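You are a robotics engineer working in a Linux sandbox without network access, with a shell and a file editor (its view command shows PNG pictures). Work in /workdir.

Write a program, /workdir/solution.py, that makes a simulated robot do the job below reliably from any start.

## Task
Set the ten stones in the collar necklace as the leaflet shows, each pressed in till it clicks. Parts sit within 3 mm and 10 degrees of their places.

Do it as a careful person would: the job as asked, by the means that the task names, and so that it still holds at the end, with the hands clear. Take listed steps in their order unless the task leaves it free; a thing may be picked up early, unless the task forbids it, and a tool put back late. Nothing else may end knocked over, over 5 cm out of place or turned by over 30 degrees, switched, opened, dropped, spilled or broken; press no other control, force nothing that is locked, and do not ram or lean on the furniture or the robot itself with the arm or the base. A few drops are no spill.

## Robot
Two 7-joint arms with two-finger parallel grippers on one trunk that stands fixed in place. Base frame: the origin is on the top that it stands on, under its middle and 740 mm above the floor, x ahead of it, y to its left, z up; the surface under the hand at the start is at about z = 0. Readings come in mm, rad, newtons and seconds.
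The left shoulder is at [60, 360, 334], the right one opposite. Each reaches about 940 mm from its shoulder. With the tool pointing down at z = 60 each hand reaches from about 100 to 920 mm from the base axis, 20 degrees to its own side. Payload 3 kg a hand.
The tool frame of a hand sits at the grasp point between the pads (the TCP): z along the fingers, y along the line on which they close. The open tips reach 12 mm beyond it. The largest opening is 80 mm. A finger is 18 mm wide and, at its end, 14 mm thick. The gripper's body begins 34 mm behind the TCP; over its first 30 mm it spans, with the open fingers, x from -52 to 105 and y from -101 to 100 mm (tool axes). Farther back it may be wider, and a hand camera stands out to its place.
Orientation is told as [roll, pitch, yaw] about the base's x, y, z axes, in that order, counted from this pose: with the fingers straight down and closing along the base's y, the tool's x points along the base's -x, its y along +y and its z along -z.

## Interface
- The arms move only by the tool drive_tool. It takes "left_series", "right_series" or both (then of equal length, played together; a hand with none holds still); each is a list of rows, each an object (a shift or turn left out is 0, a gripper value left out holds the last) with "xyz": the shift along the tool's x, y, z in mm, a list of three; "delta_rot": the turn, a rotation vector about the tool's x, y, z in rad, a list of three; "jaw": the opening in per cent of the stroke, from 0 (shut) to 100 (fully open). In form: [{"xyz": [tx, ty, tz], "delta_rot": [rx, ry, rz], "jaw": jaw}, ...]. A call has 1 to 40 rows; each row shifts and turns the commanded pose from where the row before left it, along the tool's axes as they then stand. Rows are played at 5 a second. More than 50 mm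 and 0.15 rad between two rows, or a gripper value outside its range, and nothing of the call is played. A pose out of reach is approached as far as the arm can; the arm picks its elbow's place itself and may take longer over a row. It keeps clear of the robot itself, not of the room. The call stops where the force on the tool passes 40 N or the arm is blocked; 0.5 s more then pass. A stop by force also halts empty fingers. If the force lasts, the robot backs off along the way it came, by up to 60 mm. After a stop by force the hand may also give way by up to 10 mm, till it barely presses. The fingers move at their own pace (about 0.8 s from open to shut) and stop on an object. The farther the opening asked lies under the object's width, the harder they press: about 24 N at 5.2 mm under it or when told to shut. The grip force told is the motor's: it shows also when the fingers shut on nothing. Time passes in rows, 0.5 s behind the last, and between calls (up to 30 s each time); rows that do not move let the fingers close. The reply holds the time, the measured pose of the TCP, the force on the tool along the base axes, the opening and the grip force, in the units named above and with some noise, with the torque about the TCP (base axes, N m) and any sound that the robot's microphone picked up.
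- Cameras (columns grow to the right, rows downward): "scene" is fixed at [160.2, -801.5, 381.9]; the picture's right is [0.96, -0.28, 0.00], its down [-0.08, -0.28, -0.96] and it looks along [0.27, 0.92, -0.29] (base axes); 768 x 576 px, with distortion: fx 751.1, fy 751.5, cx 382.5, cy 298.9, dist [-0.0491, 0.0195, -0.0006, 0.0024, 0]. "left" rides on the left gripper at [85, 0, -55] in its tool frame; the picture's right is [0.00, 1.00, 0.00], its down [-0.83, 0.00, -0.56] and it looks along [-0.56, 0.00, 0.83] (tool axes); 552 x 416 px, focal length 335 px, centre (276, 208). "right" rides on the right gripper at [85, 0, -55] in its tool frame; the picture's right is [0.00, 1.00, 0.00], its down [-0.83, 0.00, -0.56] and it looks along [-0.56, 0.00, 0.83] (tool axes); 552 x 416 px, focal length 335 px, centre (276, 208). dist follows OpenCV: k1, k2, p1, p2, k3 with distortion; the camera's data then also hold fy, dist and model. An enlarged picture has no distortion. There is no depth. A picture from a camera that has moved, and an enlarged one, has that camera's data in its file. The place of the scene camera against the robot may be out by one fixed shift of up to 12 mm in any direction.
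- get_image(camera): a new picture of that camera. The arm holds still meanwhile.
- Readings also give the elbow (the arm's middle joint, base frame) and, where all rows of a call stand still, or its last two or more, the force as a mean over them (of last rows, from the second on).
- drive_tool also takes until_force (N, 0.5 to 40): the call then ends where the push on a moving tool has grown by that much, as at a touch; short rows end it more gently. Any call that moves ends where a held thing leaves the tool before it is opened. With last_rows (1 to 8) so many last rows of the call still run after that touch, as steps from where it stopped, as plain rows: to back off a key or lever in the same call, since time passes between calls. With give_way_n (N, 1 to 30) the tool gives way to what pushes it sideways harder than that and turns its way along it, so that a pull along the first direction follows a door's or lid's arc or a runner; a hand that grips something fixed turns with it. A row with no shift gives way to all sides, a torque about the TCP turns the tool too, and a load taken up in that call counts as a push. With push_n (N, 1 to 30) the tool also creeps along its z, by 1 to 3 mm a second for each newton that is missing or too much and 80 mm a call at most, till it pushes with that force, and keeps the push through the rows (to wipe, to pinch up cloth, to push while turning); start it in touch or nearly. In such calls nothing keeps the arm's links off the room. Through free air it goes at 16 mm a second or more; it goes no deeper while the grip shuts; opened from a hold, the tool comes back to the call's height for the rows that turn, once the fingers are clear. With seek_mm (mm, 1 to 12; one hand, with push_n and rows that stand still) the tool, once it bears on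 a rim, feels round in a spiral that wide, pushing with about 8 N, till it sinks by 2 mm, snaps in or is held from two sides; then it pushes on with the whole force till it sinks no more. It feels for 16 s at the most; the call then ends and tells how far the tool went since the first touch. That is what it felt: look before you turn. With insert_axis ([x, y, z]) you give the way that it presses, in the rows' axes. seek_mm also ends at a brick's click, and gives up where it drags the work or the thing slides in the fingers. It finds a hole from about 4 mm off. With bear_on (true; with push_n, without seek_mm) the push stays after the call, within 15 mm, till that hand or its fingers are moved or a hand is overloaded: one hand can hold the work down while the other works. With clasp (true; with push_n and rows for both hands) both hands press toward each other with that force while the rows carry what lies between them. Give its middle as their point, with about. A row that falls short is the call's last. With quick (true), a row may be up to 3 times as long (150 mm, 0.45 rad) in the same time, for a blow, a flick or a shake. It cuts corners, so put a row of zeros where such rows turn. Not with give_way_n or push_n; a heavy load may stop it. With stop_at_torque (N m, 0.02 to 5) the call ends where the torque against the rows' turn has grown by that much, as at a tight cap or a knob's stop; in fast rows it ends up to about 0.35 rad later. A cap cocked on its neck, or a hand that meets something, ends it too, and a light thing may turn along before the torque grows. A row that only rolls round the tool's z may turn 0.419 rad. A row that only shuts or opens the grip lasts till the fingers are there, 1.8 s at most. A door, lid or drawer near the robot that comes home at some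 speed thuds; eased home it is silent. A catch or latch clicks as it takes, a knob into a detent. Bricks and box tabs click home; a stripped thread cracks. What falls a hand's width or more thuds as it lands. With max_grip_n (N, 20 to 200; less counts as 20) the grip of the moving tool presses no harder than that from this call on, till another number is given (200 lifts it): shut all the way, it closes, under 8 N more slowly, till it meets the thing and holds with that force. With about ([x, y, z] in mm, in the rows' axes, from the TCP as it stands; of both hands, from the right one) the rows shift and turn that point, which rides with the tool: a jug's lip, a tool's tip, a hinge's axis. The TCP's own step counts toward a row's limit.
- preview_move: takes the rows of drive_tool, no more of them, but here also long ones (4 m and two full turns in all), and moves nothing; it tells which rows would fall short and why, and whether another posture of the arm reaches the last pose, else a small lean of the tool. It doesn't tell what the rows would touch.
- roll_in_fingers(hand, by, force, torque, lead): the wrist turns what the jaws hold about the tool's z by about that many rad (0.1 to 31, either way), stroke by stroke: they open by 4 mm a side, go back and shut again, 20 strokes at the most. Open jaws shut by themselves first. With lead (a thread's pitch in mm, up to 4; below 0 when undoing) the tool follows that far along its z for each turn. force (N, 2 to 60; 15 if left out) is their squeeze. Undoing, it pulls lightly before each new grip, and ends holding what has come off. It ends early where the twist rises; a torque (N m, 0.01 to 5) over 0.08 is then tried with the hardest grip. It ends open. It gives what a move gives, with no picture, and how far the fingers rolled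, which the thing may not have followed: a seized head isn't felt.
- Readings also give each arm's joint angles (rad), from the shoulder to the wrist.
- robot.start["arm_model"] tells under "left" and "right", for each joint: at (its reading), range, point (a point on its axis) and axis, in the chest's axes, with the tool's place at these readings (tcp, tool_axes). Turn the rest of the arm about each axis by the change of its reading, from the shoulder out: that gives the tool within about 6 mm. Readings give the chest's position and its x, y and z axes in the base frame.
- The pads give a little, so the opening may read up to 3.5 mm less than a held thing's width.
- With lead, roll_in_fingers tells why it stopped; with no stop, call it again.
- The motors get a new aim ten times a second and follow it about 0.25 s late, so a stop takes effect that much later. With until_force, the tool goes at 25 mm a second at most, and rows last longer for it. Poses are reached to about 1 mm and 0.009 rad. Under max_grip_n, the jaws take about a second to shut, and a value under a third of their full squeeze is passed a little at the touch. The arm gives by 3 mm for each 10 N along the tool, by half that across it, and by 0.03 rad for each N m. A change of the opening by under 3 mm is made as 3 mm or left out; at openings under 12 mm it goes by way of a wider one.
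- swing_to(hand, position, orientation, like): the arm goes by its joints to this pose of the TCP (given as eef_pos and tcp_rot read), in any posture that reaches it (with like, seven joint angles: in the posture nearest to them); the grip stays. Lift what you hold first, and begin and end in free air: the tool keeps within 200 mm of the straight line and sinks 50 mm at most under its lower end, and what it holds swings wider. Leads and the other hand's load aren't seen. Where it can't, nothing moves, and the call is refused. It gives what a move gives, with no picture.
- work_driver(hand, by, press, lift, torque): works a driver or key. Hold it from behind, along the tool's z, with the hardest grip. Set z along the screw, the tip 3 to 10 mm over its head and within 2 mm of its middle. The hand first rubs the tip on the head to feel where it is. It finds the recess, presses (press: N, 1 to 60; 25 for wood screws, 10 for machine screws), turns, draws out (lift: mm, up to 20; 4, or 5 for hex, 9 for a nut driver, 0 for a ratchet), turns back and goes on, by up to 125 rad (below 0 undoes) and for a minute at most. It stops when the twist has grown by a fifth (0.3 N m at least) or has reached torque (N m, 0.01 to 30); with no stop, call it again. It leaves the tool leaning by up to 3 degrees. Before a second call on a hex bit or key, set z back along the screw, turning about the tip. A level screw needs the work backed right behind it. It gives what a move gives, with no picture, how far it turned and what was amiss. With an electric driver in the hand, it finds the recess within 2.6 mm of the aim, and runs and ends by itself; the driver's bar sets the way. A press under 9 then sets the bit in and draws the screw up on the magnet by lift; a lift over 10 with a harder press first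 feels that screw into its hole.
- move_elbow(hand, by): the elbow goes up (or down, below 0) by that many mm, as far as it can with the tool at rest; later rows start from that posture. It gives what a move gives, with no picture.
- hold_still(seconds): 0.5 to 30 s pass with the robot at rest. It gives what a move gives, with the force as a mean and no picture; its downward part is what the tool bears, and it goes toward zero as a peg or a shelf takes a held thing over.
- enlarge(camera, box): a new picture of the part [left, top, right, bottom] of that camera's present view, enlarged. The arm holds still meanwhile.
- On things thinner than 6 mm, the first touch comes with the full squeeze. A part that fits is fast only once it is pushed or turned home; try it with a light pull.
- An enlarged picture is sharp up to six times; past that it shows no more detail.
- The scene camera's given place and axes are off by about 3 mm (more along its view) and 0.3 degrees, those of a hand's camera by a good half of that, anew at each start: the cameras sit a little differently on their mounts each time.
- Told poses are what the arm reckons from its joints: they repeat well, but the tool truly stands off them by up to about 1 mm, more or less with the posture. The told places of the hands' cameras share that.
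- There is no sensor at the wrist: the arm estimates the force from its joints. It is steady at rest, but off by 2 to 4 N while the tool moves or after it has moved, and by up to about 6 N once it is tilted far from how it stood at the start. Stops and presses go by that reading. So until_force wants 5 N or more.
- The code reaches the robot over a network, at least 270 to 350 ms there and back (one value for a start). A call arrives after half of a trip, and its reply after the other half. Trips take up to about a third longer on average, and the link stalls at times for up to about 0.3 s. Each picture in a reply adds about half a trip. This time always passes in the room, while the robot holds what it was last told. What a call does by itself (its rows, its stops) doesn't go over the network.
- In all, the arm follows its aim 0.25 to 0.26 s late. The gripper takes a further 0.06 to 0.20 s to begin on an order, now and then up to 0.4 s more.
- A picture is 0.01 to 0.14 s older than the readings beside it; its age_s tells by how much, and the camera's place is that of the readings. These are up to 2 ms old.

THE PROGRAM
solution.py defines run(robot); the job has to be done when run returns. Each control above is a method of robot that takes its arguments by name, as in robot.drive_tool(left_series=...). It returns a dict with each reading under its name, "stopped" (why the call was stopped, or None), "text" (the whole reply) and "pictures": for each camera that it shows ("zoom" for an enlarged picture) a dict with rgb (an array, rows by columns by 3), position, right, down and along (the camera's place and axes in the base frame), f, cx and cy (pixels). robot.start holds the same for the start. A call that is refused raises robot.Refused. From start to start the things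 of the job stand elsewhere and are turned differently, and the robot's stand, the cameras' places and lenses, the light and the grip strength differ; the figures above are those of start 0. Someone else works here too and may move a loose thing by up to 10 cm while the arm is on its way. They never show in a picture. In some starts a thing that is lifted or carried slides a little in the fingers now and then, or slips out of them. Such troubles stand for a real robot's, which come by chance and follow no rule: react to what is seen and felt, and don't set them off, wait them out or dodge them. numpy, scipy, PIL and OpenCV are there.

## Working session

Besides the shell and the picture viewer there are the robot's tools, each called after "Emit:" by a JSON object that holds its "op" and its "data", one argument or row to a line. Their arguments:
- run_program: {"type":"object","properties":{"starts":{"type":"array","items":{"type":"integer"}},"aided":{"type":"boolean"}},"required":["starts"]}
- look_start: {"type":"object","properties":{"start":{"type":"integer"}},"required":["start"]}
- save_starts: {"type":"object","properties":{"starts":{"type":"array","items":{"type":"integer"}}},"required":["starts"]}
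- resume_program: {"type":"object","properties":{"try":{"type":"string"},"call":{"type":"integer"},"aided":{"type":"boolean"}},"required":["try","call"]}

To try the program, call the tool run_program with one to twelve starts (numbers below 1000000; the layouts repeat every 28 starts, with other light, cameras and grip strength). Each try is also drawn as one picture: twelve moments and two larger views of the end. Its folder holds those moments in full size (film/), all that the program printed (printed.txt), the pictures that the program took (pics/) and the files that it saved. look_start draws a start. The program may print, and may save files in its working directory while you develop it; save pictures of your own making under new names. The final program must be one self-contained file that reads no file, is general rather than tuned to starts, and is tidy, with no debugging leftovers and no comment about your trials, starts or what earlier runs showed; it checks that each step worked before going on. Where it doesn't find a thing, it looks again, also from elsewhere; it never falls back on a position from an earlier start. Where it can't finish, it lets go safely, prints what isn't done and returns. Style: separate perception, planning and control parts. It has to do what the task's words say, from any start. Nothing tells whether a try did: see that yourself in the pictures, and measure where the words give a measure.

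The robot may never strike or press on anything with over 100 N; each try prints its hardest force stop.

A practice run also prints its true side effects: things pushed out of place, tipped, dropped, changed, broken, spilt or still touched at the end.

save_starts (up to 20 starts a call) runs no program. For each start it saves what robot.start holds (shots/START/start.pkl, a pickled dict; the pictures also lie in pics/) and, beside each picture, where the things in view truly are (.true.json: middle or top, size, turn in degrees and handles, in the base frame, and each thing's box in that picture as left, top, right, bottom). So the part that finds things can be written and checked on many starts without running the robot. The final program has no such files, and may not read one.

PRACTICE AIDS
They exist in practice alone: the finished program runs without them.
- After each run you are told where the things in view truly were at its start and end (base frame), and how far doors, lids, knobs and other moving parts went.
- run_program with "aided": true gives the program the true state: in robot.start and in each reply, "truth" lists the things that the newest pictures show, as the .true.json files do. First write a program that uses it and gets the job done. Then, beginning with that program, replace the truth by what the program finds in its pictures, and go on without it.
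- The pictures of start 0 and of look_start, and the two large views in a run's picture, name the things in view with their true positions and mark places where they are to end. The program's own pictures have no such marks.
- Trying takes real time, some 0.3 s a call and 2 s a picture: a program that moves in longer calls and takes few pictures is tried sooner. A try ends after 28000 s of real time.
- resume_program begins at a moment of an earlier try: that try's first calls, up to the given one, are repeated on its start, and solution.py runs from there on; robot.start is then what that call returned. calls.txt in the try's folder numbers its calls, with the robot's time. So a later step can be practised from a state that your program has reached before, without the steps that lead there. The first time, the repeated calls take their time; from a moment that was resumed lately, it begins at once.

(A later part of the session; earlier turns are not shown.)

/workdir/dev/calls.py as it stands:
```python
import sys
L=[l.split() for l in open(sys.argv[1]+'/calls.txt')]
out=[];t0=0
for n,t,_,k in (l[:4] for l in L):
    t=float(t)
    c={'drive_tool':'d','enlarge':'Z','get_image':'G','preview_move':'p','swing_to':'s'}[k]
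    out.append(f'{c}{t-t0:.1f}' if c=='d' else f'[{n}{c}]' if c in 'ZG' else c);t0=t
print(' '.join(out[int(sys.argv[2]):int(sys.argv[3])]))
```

Emit:
{"op": "run_program", "data": {
  "starts": [560,561,562,563,564,565,566,567,568,569,570,571],
  "aided": false
}}

```text
start 560: the program ran to its end; ended at 507 s after 419 calls; force stops 0; side effects: none; picture: runs/039_start560/film.png
truly, at the start (base frame, mm): oval stone middle [232.0, -175.0, 8.0], turned -131.0 degrees; pear stone middle [327.0, 254.0, 8.0], turned 114.0 degrees; square stone middle [197.0, 40.0, 8.0], turned 173.0 degrees; round stone middle [503.0, 161.0, 8.0], turned -19.0 degrees; round stone middle [466.0, 245.0, 8.0], turned -84.0 degrees; round stone middle [245.0, -216.0, 8.0], turned -178.0 degrees; square stone middle [166.0, 107.0, 8.0], turned 79.0 degrees; round stone middle [496.0, 307.0, 8.0], turned -97.0 degrees; round stone middle [365.0, -145.0, 8.0], turned -90.0 degrees; round stone middle [397.0, 269.0, 8.0], turned 171.0 degrees; leaflet middle [645.0, 24.0, 133.0], turned -85.0 degrees; sealed paste carton middle [690.0, 460.0, 45.0], turned -86.0 degrees
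truly, at the end (base frame, mm): oval stone middle [307.0, 60.0, 31.0], turned -92.0 degrees; pear stone middle [261.0, 60.0, 31.0], turned -90.0 degrees; square stone middle [315.0, 97.0, 31.0], turned 180.0 degrees; round stone middle [337.0, 126.0, 31.0], turned 3.0 degrees; round stone middle [368.0, 144.0, 31.0], turned -90.0 degrees; round stone middle [277.0, 24.0, 31.0], turned -118.0 degrees; square stone middle [315.0, 23.0, 31.0], turned 90.0 degrees; round stone middle [337.0, -6.0, 31.0], turned -124.0 degrees; round stone middle [368.0, -24.0, 31.0], turned -120.0 degrees; round stone middle [277.0, 96.0, 31.0], turned -179.0 degrees; sealed paste carton middle [690.0, 460.0, 45.0], turned -86.0 degrees
All ten stones are set.

start 561: the program ran to its end; ended at 606 s after 472 calls; force stops 0; side effects: none; picture: runs/039_start561/film.png
truly, at the start (base frame, mm): oval stone middle [357.0, -138.0, 8.0], turned -62.0 degrees; pear stone middle [367.0, 230.0, 8.0], turned -81.0 degrees; square stone middle [160.0, 37.0, 8.0], turned 39.0 degrees; round stone middle [322.0, -208.0, 8.0], turned -167.0 degrees; round stone middle [423.0, 237.0, 8.0], turned 83.0 degrees; round stone middle [202.0, 2.0, 8.0], turned 162.0 degrees; square stone middle [267.0, -352.0, 8.0], turned -177.0 degrees; round stone middle [164.0, 267.0, 8.0], turned 173.0 degrees; round stone middle [256.0, -151.0, 8.0], turned 66.0 degrees; round stone middle [390.0, 142.0, 8.0], turned 169.0 degrees; leaflet middle [611.0, 10.0, 133.0], turned -90.0 degrees; end loop middle [425.0, -606.0, 16.0], turned -90.0 degrees; sealed paste carton middle [690.0, 410.0, 45.0], turned -86.0 degrees
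truly, at the end (base frame, mm): oval stone middle [307.0, 10.0, 31.0], turned 90.0 degrees; pear stone middle [261.0, 10.0, 31.0], turned -90.0 degrees; square stone middle [315.0, 47.0, 31.0], turned 0.0 degrees; round stone middle [337.0, -56.0, 31.0], turned 150.0 degrees; round stone middle [368.0, 94.0, 31.0], turned 90.0 degrees; round stone middle [277.0, 46.0, 31.0], turned -180.0 degrees; square stone middle [315.0, -27.0, 31.0], turned 180.0 degrees; round stone middle [337.0, 77.0, 31.0], turned 60.0 degrees; round stone middle [368.0, -74.0, 31.0], turned -180.0 degrees; round stone middle [277.0, -26.0, 31.0], turned -120.0 degrees; sealed paste carton middle [690.0, 410.0, 45.0], turned -86.0 degrees
middle red stone: the stone is no longer where it was
right yellow stone: the stone cannot be set as it sits in the fingers
All ten stones are set.

start 562: the program ran to its end; ended at 535 s after 427 calls; force stops 0; side effects: none; picture: runs/039_start562/film.png
truly, at the start (base frame, mm): oval stone middle [128.0, -140.0, 8.0], turned -79.0 degrees; pear stone middle [337.0, 258.0, 8.0], turned 139.0 degrees; square stone middle [267.0, 144.0, 8.0], turned 154.0 degrees; round stone middle [447.0, -328.0, 8.0], turned 54.0 degrees; round stone middle [324.0, 110.0, 8.0], turned -97.0 degrees; round stone middle [437.0, -235.0, 8.0], turned -71.0 degrees; square stone middle [399.0, -308.0, 8.0], turned -88.0 degrees; round stone middle [396.0, 244.0, 8.0], turned 166.0 degrees; round stone middle [296.0, -192.0, 8.0], turned -24.0 degrees; round stone middle [159.0, 204.0, 8.0], turned -165.0 degrees; leaflet middle [633.0, -127.0, 133.0], turned -92.0 degrees; sealed paste carton middle [690.0, 360.0, 45.0], turned -86.0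 degrees
truly, at the end (base frame, mm): oval stone middle [307.0, -40.0, 31.0], turned 90.0 degrees; pear stone middle [262.0, -40.0, 31.0], turned -90.0 degrees; square stone middle [315.0, -3.0, 31.0], turned -90.0 degrees; round stone middle [337.0, -106.0, 31.0], turned 30.0 degrees; round stone middle [368.0, 44.0, 31.0], turned -60.0 degrees; round stone middle [277.0, -76.0, 31.0], turned -120.0 degrees; square stone middle [315.0, -77.0, 31.0], turned 0.0 degrees; round stone middle [337.0, 27.0, 31.0], turned -150.0 degrees; round stone middle [368.0, -124.0, 31.0], turned -60.0 degrees; round stone middle [277.0, -4.0, 31.0], turned 120.0 degrees; sealed paste carton middle [690.0, 360.0, 45.0], turned -86.0 degrees; leaflet middle [633.0, -127.0, 133.0], turned -92.0 degrees
All ten stones are set.

start 563: the program ran to its end; ended at 516 s after 409 calls; force stops 0; side effects: none; picture: runs/039_start563/film.png
truly, at the start (base frame, mm): oval stone middle [426.0, -214.0, 8.0], turned 134.0 degrees; pear stone middle [331.0, 162.0, 8.0], turned 147.0 degrees; square stone middle [238.0, 114.0, 8.0], turned -35.0 degrees; round stone middle [355.0, -376.0, 8.0], turned 121.0 degrees; round stone middle [401.0, 147.0, 8.0], turned 105.0 degrees; round stone middle [476.0, -238.0, 8.0], turned -171.0 degrees; square stone middle [333.0, -200.0, 8.0], turned -30.0 degrees; round stone middle [292.0, 285.0, 8.0], turned -133.0 degrees; round stone middle [95.0, -132.0, 8.0], turned -47.0 degrees; round stone middle [402.0, 95.0, 8.0], turned -15.0 degrees; leaflet middle [636.0, 5.0, 133.0], turned -93.0 degrees; sealed paste carton middle [690.0, 360.0, 45.0], turned -86.0 degrees; flat bead middle [300.0, -620.0, 5.0], turned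 90.0 degrees; end loop middle [425.0, -656.0, 16.0], turned -90.0 degrees; faceted bead middle [355.0, -650.0, 8.0], turned 90.0 degrees
truly, at the end (base frame, mm): oval stone middle [307.0, -40.0, 31.0], turned 90.0 degrees; pear stone middle [261.0, -40.0, 31.0], turned -90.0 degrees; square stone middle [315.0, -3.0, 31.0], turned -90.0 degrees; round stone middle [337.0, -106.0, 31.0], turned 90.0 degrees; round stone middle [368.0, 44.0, 31.0], turned 119.0 degrees; round stone middle [277.0, -76.0, 31.0], turned -150.0 degrees; square stone middle [315.0, -77.0, 31.0], turned 0.0 degrees; round stone middle [337.0, 26.0, 31.0], turned 150.0 degrees; round stone middle [368.0, -124.0, 31.0], turned 30.0 degrees; round stone middle [277.0, -4.0, 31.0], turned 60.0 degrees; sealed paste carton middle [690.0, 360.0, 45.0], turned -86.0 degrees
All ten stones are set.

start 564: the program ran to its end; ended at 618 s after 475 calls; force stops 0; side effects: none; picture: runs/039_start564/film.png
truly, at the start (base frame, mm): oval stone middle [95.0, -45.0, 8.0], turned -48.0 degrees; pear stone middle [398.0, 287.0, 8.0], turned -54.0 degrees; square stone middle [68.0, 184.0, 8.0], turned -36.0 degrees; round stone middle [157.0, -144.0, 8.0], turned 52.0 degrees; round stone middle [473.0, 74.0, 8.0], turned 161.0 degrees; round stone middle [418.0, -223.0, 8.0], turned -108.0 degrees; square stone middle [378.0, -178.0, 8.0], turned 128.0 degrees; round stone middle [452.0, 232.0, 8.0], turned -37.0 degrees; round stone middle [296.0, -145.0, 8.0], turned 48.0 degrees; round stone middle [328.0, 203.0, 8.0], turned 51.0 degrees; leaflet middle [605.0, 54.0, 133.0], turned -89.0 degrees; sealed paste carton middle [640.0, 410.0, 45.0], turned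 -86.0 degrees
truly, at the end (base frame, mm): oval stone middle [257.0, 10.0, 31.0], turned 90.0 degrees; square stone middle [68.0, 184.0, 8.0], turned -36.0 degrees; round stone middle [473.0, 74.0, 8.0], turned 161.0 degrees; round stone middle [227.0, -26.0, 31.0], turned -120.0 degrees; round stone middle [452.0, 232.0, 8.0], turned -37.0 degrees; round stone middle [227.0, 46.0, 31.0], turned 90.0 degrees; sealed paste carton middle [640.0, 410.0, 45.0], turned -86.0 degrees
ight hand did not get to its place
right yellow stone: the right hand did not get to its place
right yellow stone: the right hand did not get to its place
right yellow stone: the right hand did not get to its place
right yellow stone: the right hand did not get to its place
right yellow stone: the right hand did not get to its place
right yellow stone: the right hand did not get to its place
right yellow stone: the right hand did not get to its place
right yellow stone: the right hand did not get to its place
right yellow stone: the right hand did not get to its place
right yellow stone: the right hand did not get to its place
left blue stone: the right hand did not get to its place
left blue stone: the right hand did not get to its place
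left blue stone: the right hand did not get to its place
left blue stone: the right hand did not get to its place
left blue stone: the right hand did not get to its place
left blue stone: the right hand did not get to its place
left blue stone: the right hand did not get to its place
left blue stone: the right hand did not get to its place
left blue stone: the right hand did not get to its place
left blue stone: the right hand did not get to its place
left blue stone: the right hand did not get to its place
left blue stone: the right hand did not get to its place
left blue stone: the right hand did not get to its place
left blue stone: the right hand did not get to its place
right blue stone: the right hand did not get to its place
right blue stone: the right hand did not get to its place
right blue stone: the right hand did not get to its place
right blue stone: the right hand did not get to its place
right blue stone: the right hand did not get to its place
right blue stone: the right hand did not get to its place
right blue stone: the right hand did not get to its place
right blue stone: the right hand did not get to its place
right blue stone: the right hand did not get to its place
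right blue stone: the right hand did not get to its place
right blue stone: the right hand did not get to its place
right blue stone: the right hand did not get to its place
right blue stone: the right hand did not get to its place
right blue stone: the right hand did not get to its place
The job is broken off: the right hand did not get to its place
The right hand is not withdrawn: the right hand did not get to its place
Not set: left green stone, right green stone, left yellow stone, right yellow stone, left blue stone, right blue stone

start 565: the program ran to its end; ended at 611 s after 494 calls; force stops 0; side effects: none; picture: runs/039_start565/film.png
truly, at the start (base frame, mm): oval stone middle [374.0, -157.0, 8.0], turned -69.0 degrees; pear stone middle [464.0, -38.0, 8.0], turned 54.0 degrees; square stone middle [353.0, 173.0, 8.0], turned -10.0 degrees; round stone middle [127.0, -232.0, 8.0], turned -164.0 degrees; round stone middle [374.0, 224.0, 8.0], turned -36.0 degrees; round stone middle [234.0, -151.0, 8.0], turned 105.0 degrees; square stone middle [129.0, -44.0, 8.0], turned 68.0 degrees; round stone middle [237.0, 291.0, 8.0], turned -70.0 degrees; round stone middle [285.0, -178.0, 8.0], turned -143.0 degrees; round stone middle [336.0, 307.0, 8.0], turned -144.0 degrees; leaflet middle [604.0, -8.0, 133.0], turned -89.0 degrees; sealed paste carton middle [640.0, 410.0, 45.0], turned -86.0 degrees
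truly, at the end (base frame, mm): oval stone middle [257.0, 10.0, 31.0], turned -90.0 degrees; pear stone middle [211.0, 10.0, 31.0], turned -90.0 degrees; square stone middle [265.0, -27.0, 31.0], turned 1.0 degrees; round stone middle [287.0, -56.0, 31.0], turned -61.0 degrees; round stone middle [318.0, 94.0, 31.0], turned -30.0 degrees; round stone middle [227.0, 46.0, 31.0], turned -180.0 degrees; square stone middle [265.0, 47.0, 31.0], turned 90.0 degrees; round stone middle [287.0, 76.0, 31.0], turned 179.0 degrees; round stone middle [318.0, -74.0, 31.0], turned -90.0 degrees; round stone middle [227.0, -26.0, 31.0], turned 150.0 degrees; sealed paste carton middle [640.0, 410.0, 45.0], turned -86.0 degrees
left green stone: the stone is no longer where it was
left green stone: the right hand stopped in row 4 (right hand): the arm was blocked (arm near the robot's body); the commanded pose is now the measured one
All ten stones are set.

start 566: the program ran to its end; ended at 533 s after 426 calls; force stops 0; side effects: none; picture: runs/039_start566/film.png
truly, at the start (base frame, mm): oval stone middle [509.0, -198.0, 8.0], turned 106.0 degrees; pear stone middle [202.0, -99.0, 8.0], turned -131.0 degrees; square stone middle [199.0, -29.0, 8.0], turned 65.0 degrees; round stone middle [127.0, -197.0, 8.0], turned -12.0 degrees; round stone middle [224.0, 156.0, 8.0], turned -122.0 degrees; round stone middle [312.0, -190.0, 8.0], turned -76.0 degrees; square stone middle [328.0, -323.0, 8.0], turned 94.0 degrees; round stone middle [370.0, 320.0, 8.0], turned 74.0 degrees; round stone middle [168.0, 19.0, 8.0], turned -141.0 degrees; round stone middle [125.0, 141.0, 8.0], turned 76.0 degrees; leaflet middle [648.0, -25.0, 133.0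], turned -92.0 degrees; sealed paste carton middle [690.0, 360.0, 45.0], turned -86.0 degrees
truly, at the end (base frame, mm): oval stone middle [307.0, -40.0, 31.0], turned 90.0 degrees; pear stone middle [261.0, -40.0, 31.0], turned -90.0 degrees; square stone middle [315.0, -3.0, 31.0], turned 90.0 degrees; round stone middle [337.0, -106.0, 31.0], turned 60.0 degrees; round stone middle [368.0, 44.0, 31.0], turned 179.0 degrees; round stone middle [277.0, -4.0, 31.0], turned -120.0 degrees; square stone middle [315.0, -77.0, 31.0], turned 90.0 degrees; round stone middle [337.0, 26.0, 31.0], turned 120.0 degrees; round stone middle [368.0, -124.0, 31.0], turned -30.0 degrees; round stone middle [277.0, -76.0, 31.0], turned 0.0 degrees; sealed paste carton middle [690.0, 360.0, 45.0], turned -86.0 degrees
right yellow stone: the stone is no longer where it was
All ten stones are set.

start 567: the program ran to its end; ended at 526 s after 431 calls; force stops 0; side effects: none; picture: runs/039_start567/film.png
truly, at the start (base frame, mm): oval stone middle [245.0, -182.0, 8.0], turned 146.0 degrees; pear stone middle [449.0, 274.0, 8.0], turned 147.0 degrees; square stone middle [158.0, 131.0, 8.0], turned -166.0 degrees; round stone middle [322.0, -141.0, 8.0], turned 29.0 degrees; round stone middle [356.0, 227.0, 8.0], turned 154.0 degrees; round stone middle [234.0, -139.0, 8.0], turned -77.0 degrees; square stone middle [380.0, -99.0, 8.0], turned -129.0 degrees; round stone middle [520.0, 108.0, 8.0], turned -169.0 degrees; round stone middle [497.0, -65.0, 8.0], turned 142.0 degrees; round stone middle [348.0, 406.0, 8.0], turned -156.0 degrees; leaflet middle [661.0, 74.0, 133.0], turned -90.0 degrees; sealed paste carton middle [690.0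, 460.0, 45.0], turned -86.0 degrees
truly, at the end (base frame, mm): oval stone middle [307.0, 60.0, 31.0], turned -90.0 degrees; pear stone middle [261.0, 60.0, 31.0], turned -90.0 degrees; square stone middle [315.0, 97.0, 31.0], turned -179.0 degrees; round stone middle [337.0, -6.0, 31.0], turned -30.0 degrees; round stone middle [368.0, 144.0, 31.0], turned 150.0 degrees; round stone middle [277.0, 96.0, 31.0], turned 0.0 degrees; square stone middle [315.0, 23.0, 31.0], turned -90.0 degrees; round stone middle [337.0, 126.0, 31.0], turned -150.0 degrees; round stone middle [368.0, -24.0, 31.0], turned -180.0 degrees; round stone middle [277.0, 24.0, 31.0], turned -180.0 degrees; sealed paste carton middle [690.0, 460.0, 45.0], turned -86.0 degrees
middle purple stone: the stone is no longer where it was
middle purple stone: the left hand has no clear way
All ten stones are set.

start 568: the program ran to its end; ended at 517 s after 408 calls; force stops 0; side effects: none; picture: runs/039_start568/film.png
truly, at the start (base frame, mm): oval stone middle [150.0, -186.0, 8.0], turned 91.0 degrees; pear stone middle [164.0, 142.0, 8.0], turned 157.0 degrees; square stone middle [386.0, 286.0, 8.0], turned 86.0 degrees; round stone middle [405.0, -164.0, 8.0], turned -64.0 degrees; round stone middle [341.0, 225.0, 8.0], turned -111.0 degrees; round stone middle [206.0, -71.0, 8.0], turned -19.0 degrees; square stone middle [337.0, -317.0, 8.0], turned 144.0 degrees; round stone middle [193.0, 187.0, 8.0], turned 10.0 degrees; round stone middle [115.0, -19.0, 8.0], turned -101.0 degrees; round stone middle [495.0, 229.0, 8.0], turned -110.0 degrees; leaflet middle [646.0, 51.0, 133.0], turned -89.0 degrees; sealed paste carton middle [690.0, 460.0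, 45.0], turned -86.0 degrees
truly, at the end (base frame, mm): oval stone middle [307.0, 60.0, 31.0], turned -90.0 degrees; pear stone middle [261.0, 60.0, 31.0], turned -90.0 degrees; square stone middle [315.0, 97.0, 31.0], turned 89.0 degrees; round stone middle [337.0, -6.0, 31.0], turned -120.0 degrees; round stone middle [368.0, 144.0, 31.0], turned -90.0 degrees; round stone middle [277.0, 96.0, 31.0], turned -60.0 degrees; square stone middle [315.0, 23.0, 31.0], turned -180.0 degrees; round stone middle [337.0, 127.0, 31.0], turned -60.0 degrees; round stone middle [368.0, -24.0, 31.0], turned 150.0 degrees; round stone middle [277.0, 24.0, 31.0], turned -120.0 degrees; sealed paste carton middle [690.0, 460.0, 45.0], turned -86.0 degrees
All ten stones are set.

start 569: the program ran to its end; ended at 553 s after 445 calls; force stops 0; side effects: none; picture: runs/039_start569/film.png
truly, at the start (base frame, mm): oval stone middle [100.0, -197.0, 8.0], turned 122.0 degrees; pear stone middle [332.0, 132.0, 8.0], turned -14.0 degrees; square stone middle [412.0, 294.0, 8.0], turned -162.0 degrees; round stone middle [371.0, -244.0, 8.0], turned 179.0 degrees; round stone middle [516.0, 220.0, 8.0], turned -73.0 degrees; round stone middle [184.0, -173.0, 8.0], turned -124.0 degrees; square stone middle [305.0, -227.0, 8.0], turned -113.0 degrees; round stone middle [312.0, 173.0, 8.0], turned -96.0 degrees; round stone middle [377.0, -291.0, 8.0], turned 126.0 degrees; round stone middle [455.0, 209.0, 8.0], turned -25.0 degrees; leaflet middle [636.0, -82.0, 133.0], turned -95.0 degrees; sealed paste carton middle [690.0, 360.0, 45.0], turned -86.0 degrees
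truly, at the end (base frame, mm): oval stone middle [307.0, -40.0, 31.0], turned 90.0 degrees; pear stone middle [261.0, -40.0, 31.0], turned -90.0 degrees; square stone middle [315.0, -77.0, 31.0], turned 180.0 degrees; round stone middle [337.0, -106.0, 31.0], turned 120.0 degrees; round stone middle [368.0, 44.0, 31.0], turned -90.0 degrees; round stone middle [277.0, -4.0, 31.0], turned -60.0 degrees; square stone middle [315.0, -3.0, 31.0], turned 0.0 degrees; round stone middle [337.0, 26.0, 31.0], turned -30.0 degrees; round stone middle [368.0, -124.0, 31.0], turned 120.0 degrees; round stone middle [277.0, -76.0, 31.0], turned 0.0 degrees; sealed paste carton middle [690.0, 360.0, 45.0], turned -86.0 degrees; leaflet middle [636.0, -82.0, 133.0], turned -95.0 degrees
All ten stones are set.

start 570: the program ran to its end; ended at 581 s after 444 calls; force stops 0; side effects: none; picture: runs/039_start570/film.png
truly, at the start (base frame, mm): oval stone middle [340.0, -219.0, 8.0], turned -173.0 degrees; pear stone middle [317.0, 128.0, 8.0], turned 97.0 degrees; square stone middle [395.0, 249.0, 8.0], turned 37.0 degrees; round stone middle [485.0, -221.0, 8.0], turned 131.0 degrees; round stone middle [221.0, 119.0, 8.0], turned 179.0 degrees; round stone middle [199.0, -257.0, 8.0], turned -155.0 degrees; square stone middle [523.0, -25.0, 8.0], turned -154.0 degrees; round stone middle [321.0, 172.0, 8.0], turned -88.0 degrees; round stone middle [176.0, -75.0, 8.0], turned -105.0 degrees; sealed paste carton middle [690.0, 360.0, 45.0], turned -86.0 degrees; leaflet middle [657.0, -15.0, 133.0], turned -87.0 degrees
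truly, at the end (base frame, mm): oval stone middle [307.0, -40.0, 31.0], turned 90.0 degrees; pear stone middle [261.0, -40.0, 31.0], turned -90.0 degrees; square stone middle [315.0, -77.0, 31.0], turned 0.0 degrees; round stone middle [337.0, -106.0, 31.0], turned 90.0 degrees; round stone middle [368.0, 44.0, 31.0], turned 120.0 degrees; round stone middle [277.0, -76.0, 31.0], turned -60.0 degrees; square stone middle [315.0, -3.0, 31.0], turned -89.0 degrees; round stone middle [337.0, 26.0, 31.0], turned -30.0 degrees; round stone middle [368.0, -124.0, 31.0], turned 180.0 degrees; round stone middle [277.0, -4.0, 31.0], turned -90.0 degrees; sealed paste carton middle [690.0, 360.0, 45.0], turned -86.0 degrees
All ten stones are set.

start 571: the program ran to its end; ended at 587 s after 448 calls; force stops 0; side effects: none; picture: runs/039_start571/film.png
truly, at the start (base frame, mm): oval stone middle [308.0, -279.0, 8.0], turned 36.0 degrees; pear stone middle [337.0, 124.0, 8.0], turned -30.0 degrees; square stone middle [523.0, 99.0, 8.0], turned -119.0 degrees; round stone middle [402.0, -229.0, 8.0], turned -158.0 degrees; round stone middle [328.0, -181.0, 8.0], turned 0.0 degrees; square stone middle [499.0, -200.0, 8.0], turned 76.0 degrees; round stone middle [463.0, 146.0, 8.0], turned 113.0 degrees; round stone middle [271.0, 126.0, 8.0], turned 55.0 degrees; round stone middle [217.0, 76.0, 8.0], turned 64.0 degrees; leaflet middle [650.0, -77.0, 133.0], turned -91.0 degrees; sealed paste carton middle [690.0, 360.0, 45.0], turned -86.0 degrees
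truly, at the end (base frame, mm): oval stone middle [307.0, -40.0, 31.0], turned 90.0 degrees; pear stone middle [261.0, -40.0, 31.0], turned -90.0 degrees; square stone middle [315.0, -3.0, 31.0], turned 90.0 degrees; round stone middle [337.0, -106.0, 31.0], turned 120.0 degrees; round stone middle [368.0, -124.0, 31.0], turned 150.0 degrees; round stone middle [277.0, -76.0, 31.0], turned -60.0 degrees; square stone middle [315.0, -77.0, 31.0], turned -178.0 degrees; round stone middle [337.0, 26.0, 31.0], turned 120.0 degrees; round stone middle [368.0, 44.0, 31.0], turned 90.0 degrees; round stone middle [277.0, -4.0, 31.0], turned 60.0 degrees; sealed paste carton middle [690.0, 360.0, 45.0], turned -86.0 degrees
left blue stone: the left hand stopped in row 3 (left hand): the held thing left the tool; the commanded pose is now the measured one
All ten stones are set.
```

View /workdir/runs/039_start564/film.png

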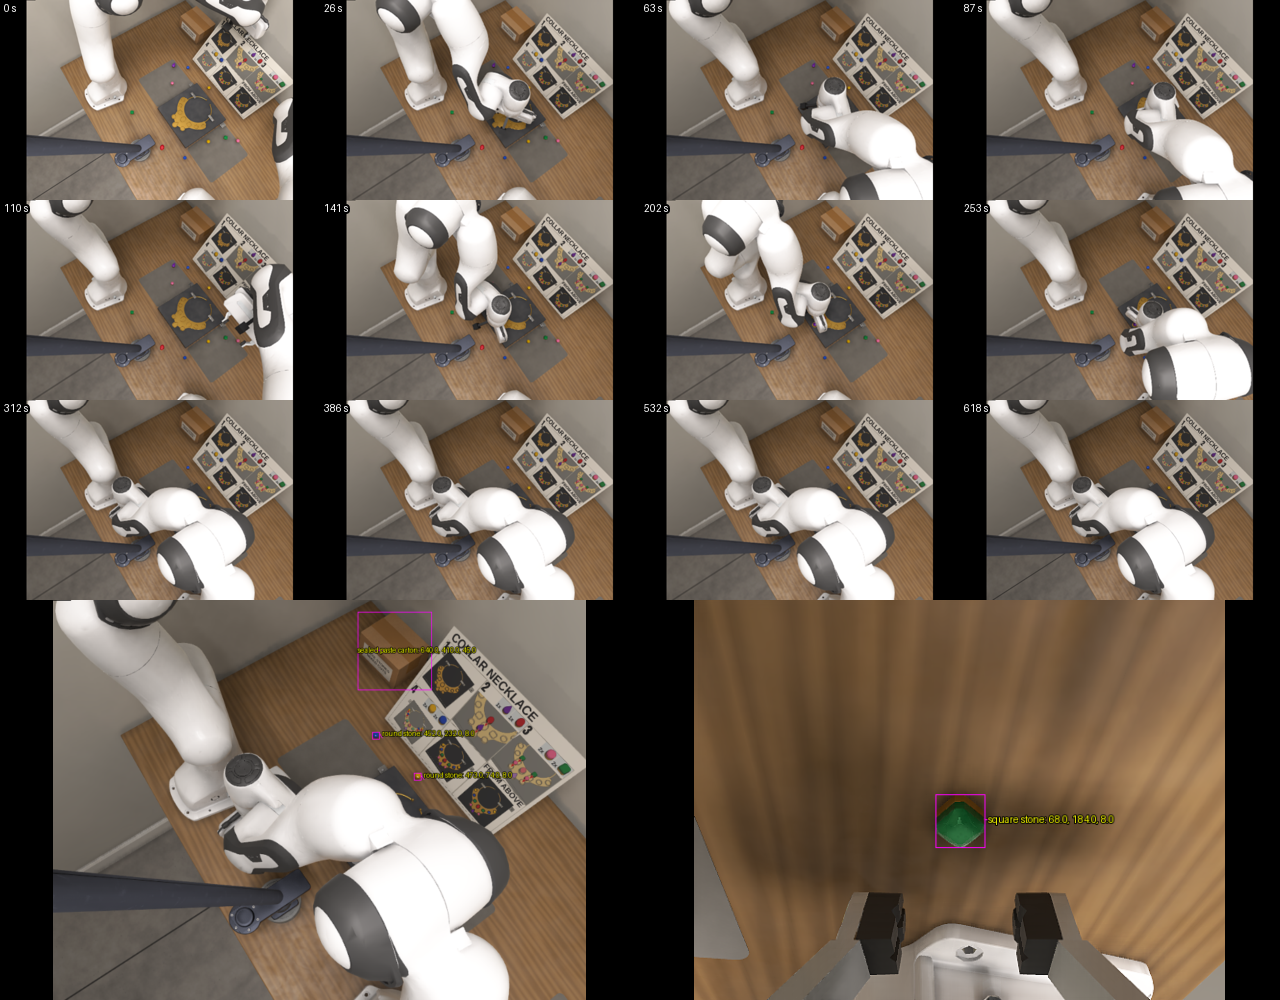

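```bash
cd /workdir; head -4 runs/039_start564/printed.txt; python3 dev/calls.py runs/039_start564 170 250; echo; python3 dev/calls.py runs/039_start565 185 300
cat > solution.py <<'EOF'
def run(robot):
    r=robot.start
    print(r.get('text','')[:1500])
EOF
```

```text
left green stone: the right hand did not get to its place
left green stone: the right hand did not get to its place
left green stone: the right hand did not get to its place
left green stone: the right hand did not get to its place
d1.0 d1.1 d1.8 d1.9 d1.4 d2.3 d1.5 [178Z] d1.6 s s p d1.6 d2.5 s d1.9 d1.4 p d3.5 [190Z] [191G] p d1.0 d2.2 d1.9 [196Z] p d3.2 [199Z] p d2.0 [202Z] [203Z] d1.3 d1.0 d1.1 d1.8 d1.8 d1.5 d1.6 d2.3 d1.4 [213Z] p d3.0 d1.9 s d1.1 d1.9 s d1.1 d1.9 s d1.1 d1.9 s d1.1 d1.8 s d1.1 d1.8 s d1.1 d1.9 s d1.1 d1.8 s d1.1 d1.8 s d1.1 d1.8 s d1.1 d1.8 s d1.1 d1.8 s

d1.4 [187Z] p d1.8 d1.8 d1.9 s s d1.2 p d5.0 [197Z] [198G] p d1.0 d2.2 d2.0 [203Z] p d3.2 [206Z] p d2.0 [209Z] [210Z] d1.2 d1.0 d1.8 d1.0 d2.2 d1.5 [217Z] p d1.8 d1.7 d2.0 s s d1.0 p d5.8 [227Z] [228G] p d1.0 d2.2 d1.8 [233Z] p d3.6 [236Z] p d2.0 [239Z] [240Z] d1.1 d1.0 d1.8 d1.8 d1.4 d2.2 d1.4 [248Z] p d1.8 d1.8 d1.9 d1.0 p d3.6 [256Z] [257G] [258Z] d1.3 p d2.0 d2.2 p d5.1 [265Z] [266G] p d1.0 d1.9 d1.1 p d5.8 [273Z] [274G] p d0.9 d2.6 d1.8 [279Z] p d3.0 [282Z] p d1.8 [285Z] [286Z] d1.1 d1.0 d1.8 d1.8 d1.4 d2.3 d1.3 [294Z] d1.5 s s p d2.0 d1.8
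```

```bash
cd /workdir; ls; ls dev; wc -l src/*; cat solution.py; cat dev/final.sh dev/build.sh dev/brief.sh
```

```text
dev
pics
runs
shots
solution.py
src
start0
P.json
a.png
b.png
brief.sh
build.sh
cal_collar.py
cal_stone.py
calls.py
col.py
drop.py
fallen.pkl
final.sh
geo.py
last.py
lib0.py
lib1.py
lint.py
m2.py
meas.py
mont.py
o1.py
o10.py
o11.py
o12.py
o13.py
o14.py
o15.py
o16.py
o17.py
o17a.txt
o17b.txt
o18.py
o18a.txt
o18b.txt
o19.py
o2.py
o20.py
o21.py
o22.py
o2b.py
o3.py
o4.py
o5.py
o6.py
o7.py
o8.py
o9.py
rec.py
rest.pkl
rest.py
seq.py
sheet.py
sheet0.png
sheet12.png
sheet18.png
sheet24.png
sheet6.png
sol_021.py
sol_028.py
sol_030.py
sol_039.py
sol_old.py
src_v1
src_v2
src_v3
src_v4
src_v5
t1.py
t10.py
t2.py
t20.py
t21.py
t22.py
t23.py
t24.py
t25.py
t26.py
t27.py
t3.py
t4.py
t5.py
t6.py
t7.py
t8.py
t9.py
viz.py
x1.py
x2.py
x3.py
x4.py
x5.py
x6.py
x7.py
  258 src/a_shapes.py
  288 src/b_vision.py
  300 src/c_stones.py
  480 src/d_plan.py
  162 src/e_arm.py
  543 src/f_task.py
 2031 total
def run(robot):
    r=robot.start
    print(r.get('text','')[:1500])
cd /workdir; cat src/[a-f]_*.py | grep -v '^ *note(' > solution.py; python3 -c "import solution"
cd /workdir; cat src/[a-f]_*.py $1 dev/rec.py > solution.py; python3 -c "import solution"
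#!/bin/sh
# usage: brief.sh run-number : the unusual lines of each start
for d in /workdir/runs/$(printf %03d $1)_start${2:-*}; do echo "== $(basename $d) $(grep -o 'real [0-9]* cpu [0-9]*' $d/printed.txt)"; grep -v -e '####' -e ' pv ' $d/printed.txt | python3 -c "
import sys,re
out=[]
for l in sys.stdin:
    l=l.rstrip()
    m=re.match(r'\[ *\d+ +\d+\] +(\S+)',l)
    k=m[1] if m else None
    f=l.split()
    if k=='again' and max(map(float,l.split('[')[-1].strip(' ]').split()))>0.62: continue
    if k in('standing','collar','calibration','calibrated','-----','gap','swing') and 'refused' not in l: continue
    if k=='hover' and float(f[-1])>0.45: continue
    if k=='grip' and 'Style' not in l: continue
    if k=='held' and float(f[-1])>0.7 and float(re.search(r'across (\S+)',l)[1])<2.5: continue
    if k=='seated' and float(f[-2])>0.65 and float(f[-1])>0.7: continue
    if k=='entry' and float(re.search(r'short (\S+)',l)[1])<2.3: continue
    if k=='press' and float(f[f.index('press')+1])<10: continue
    if k=='>>' and f[-1]=='snap' and f[-2]=='>>': continue
    out.append(l[:190])
print('\n'.join(out[:${3:-25}]))
if len(out)>${3:-25}: print('...',len(out),out[-1])
"; done
```

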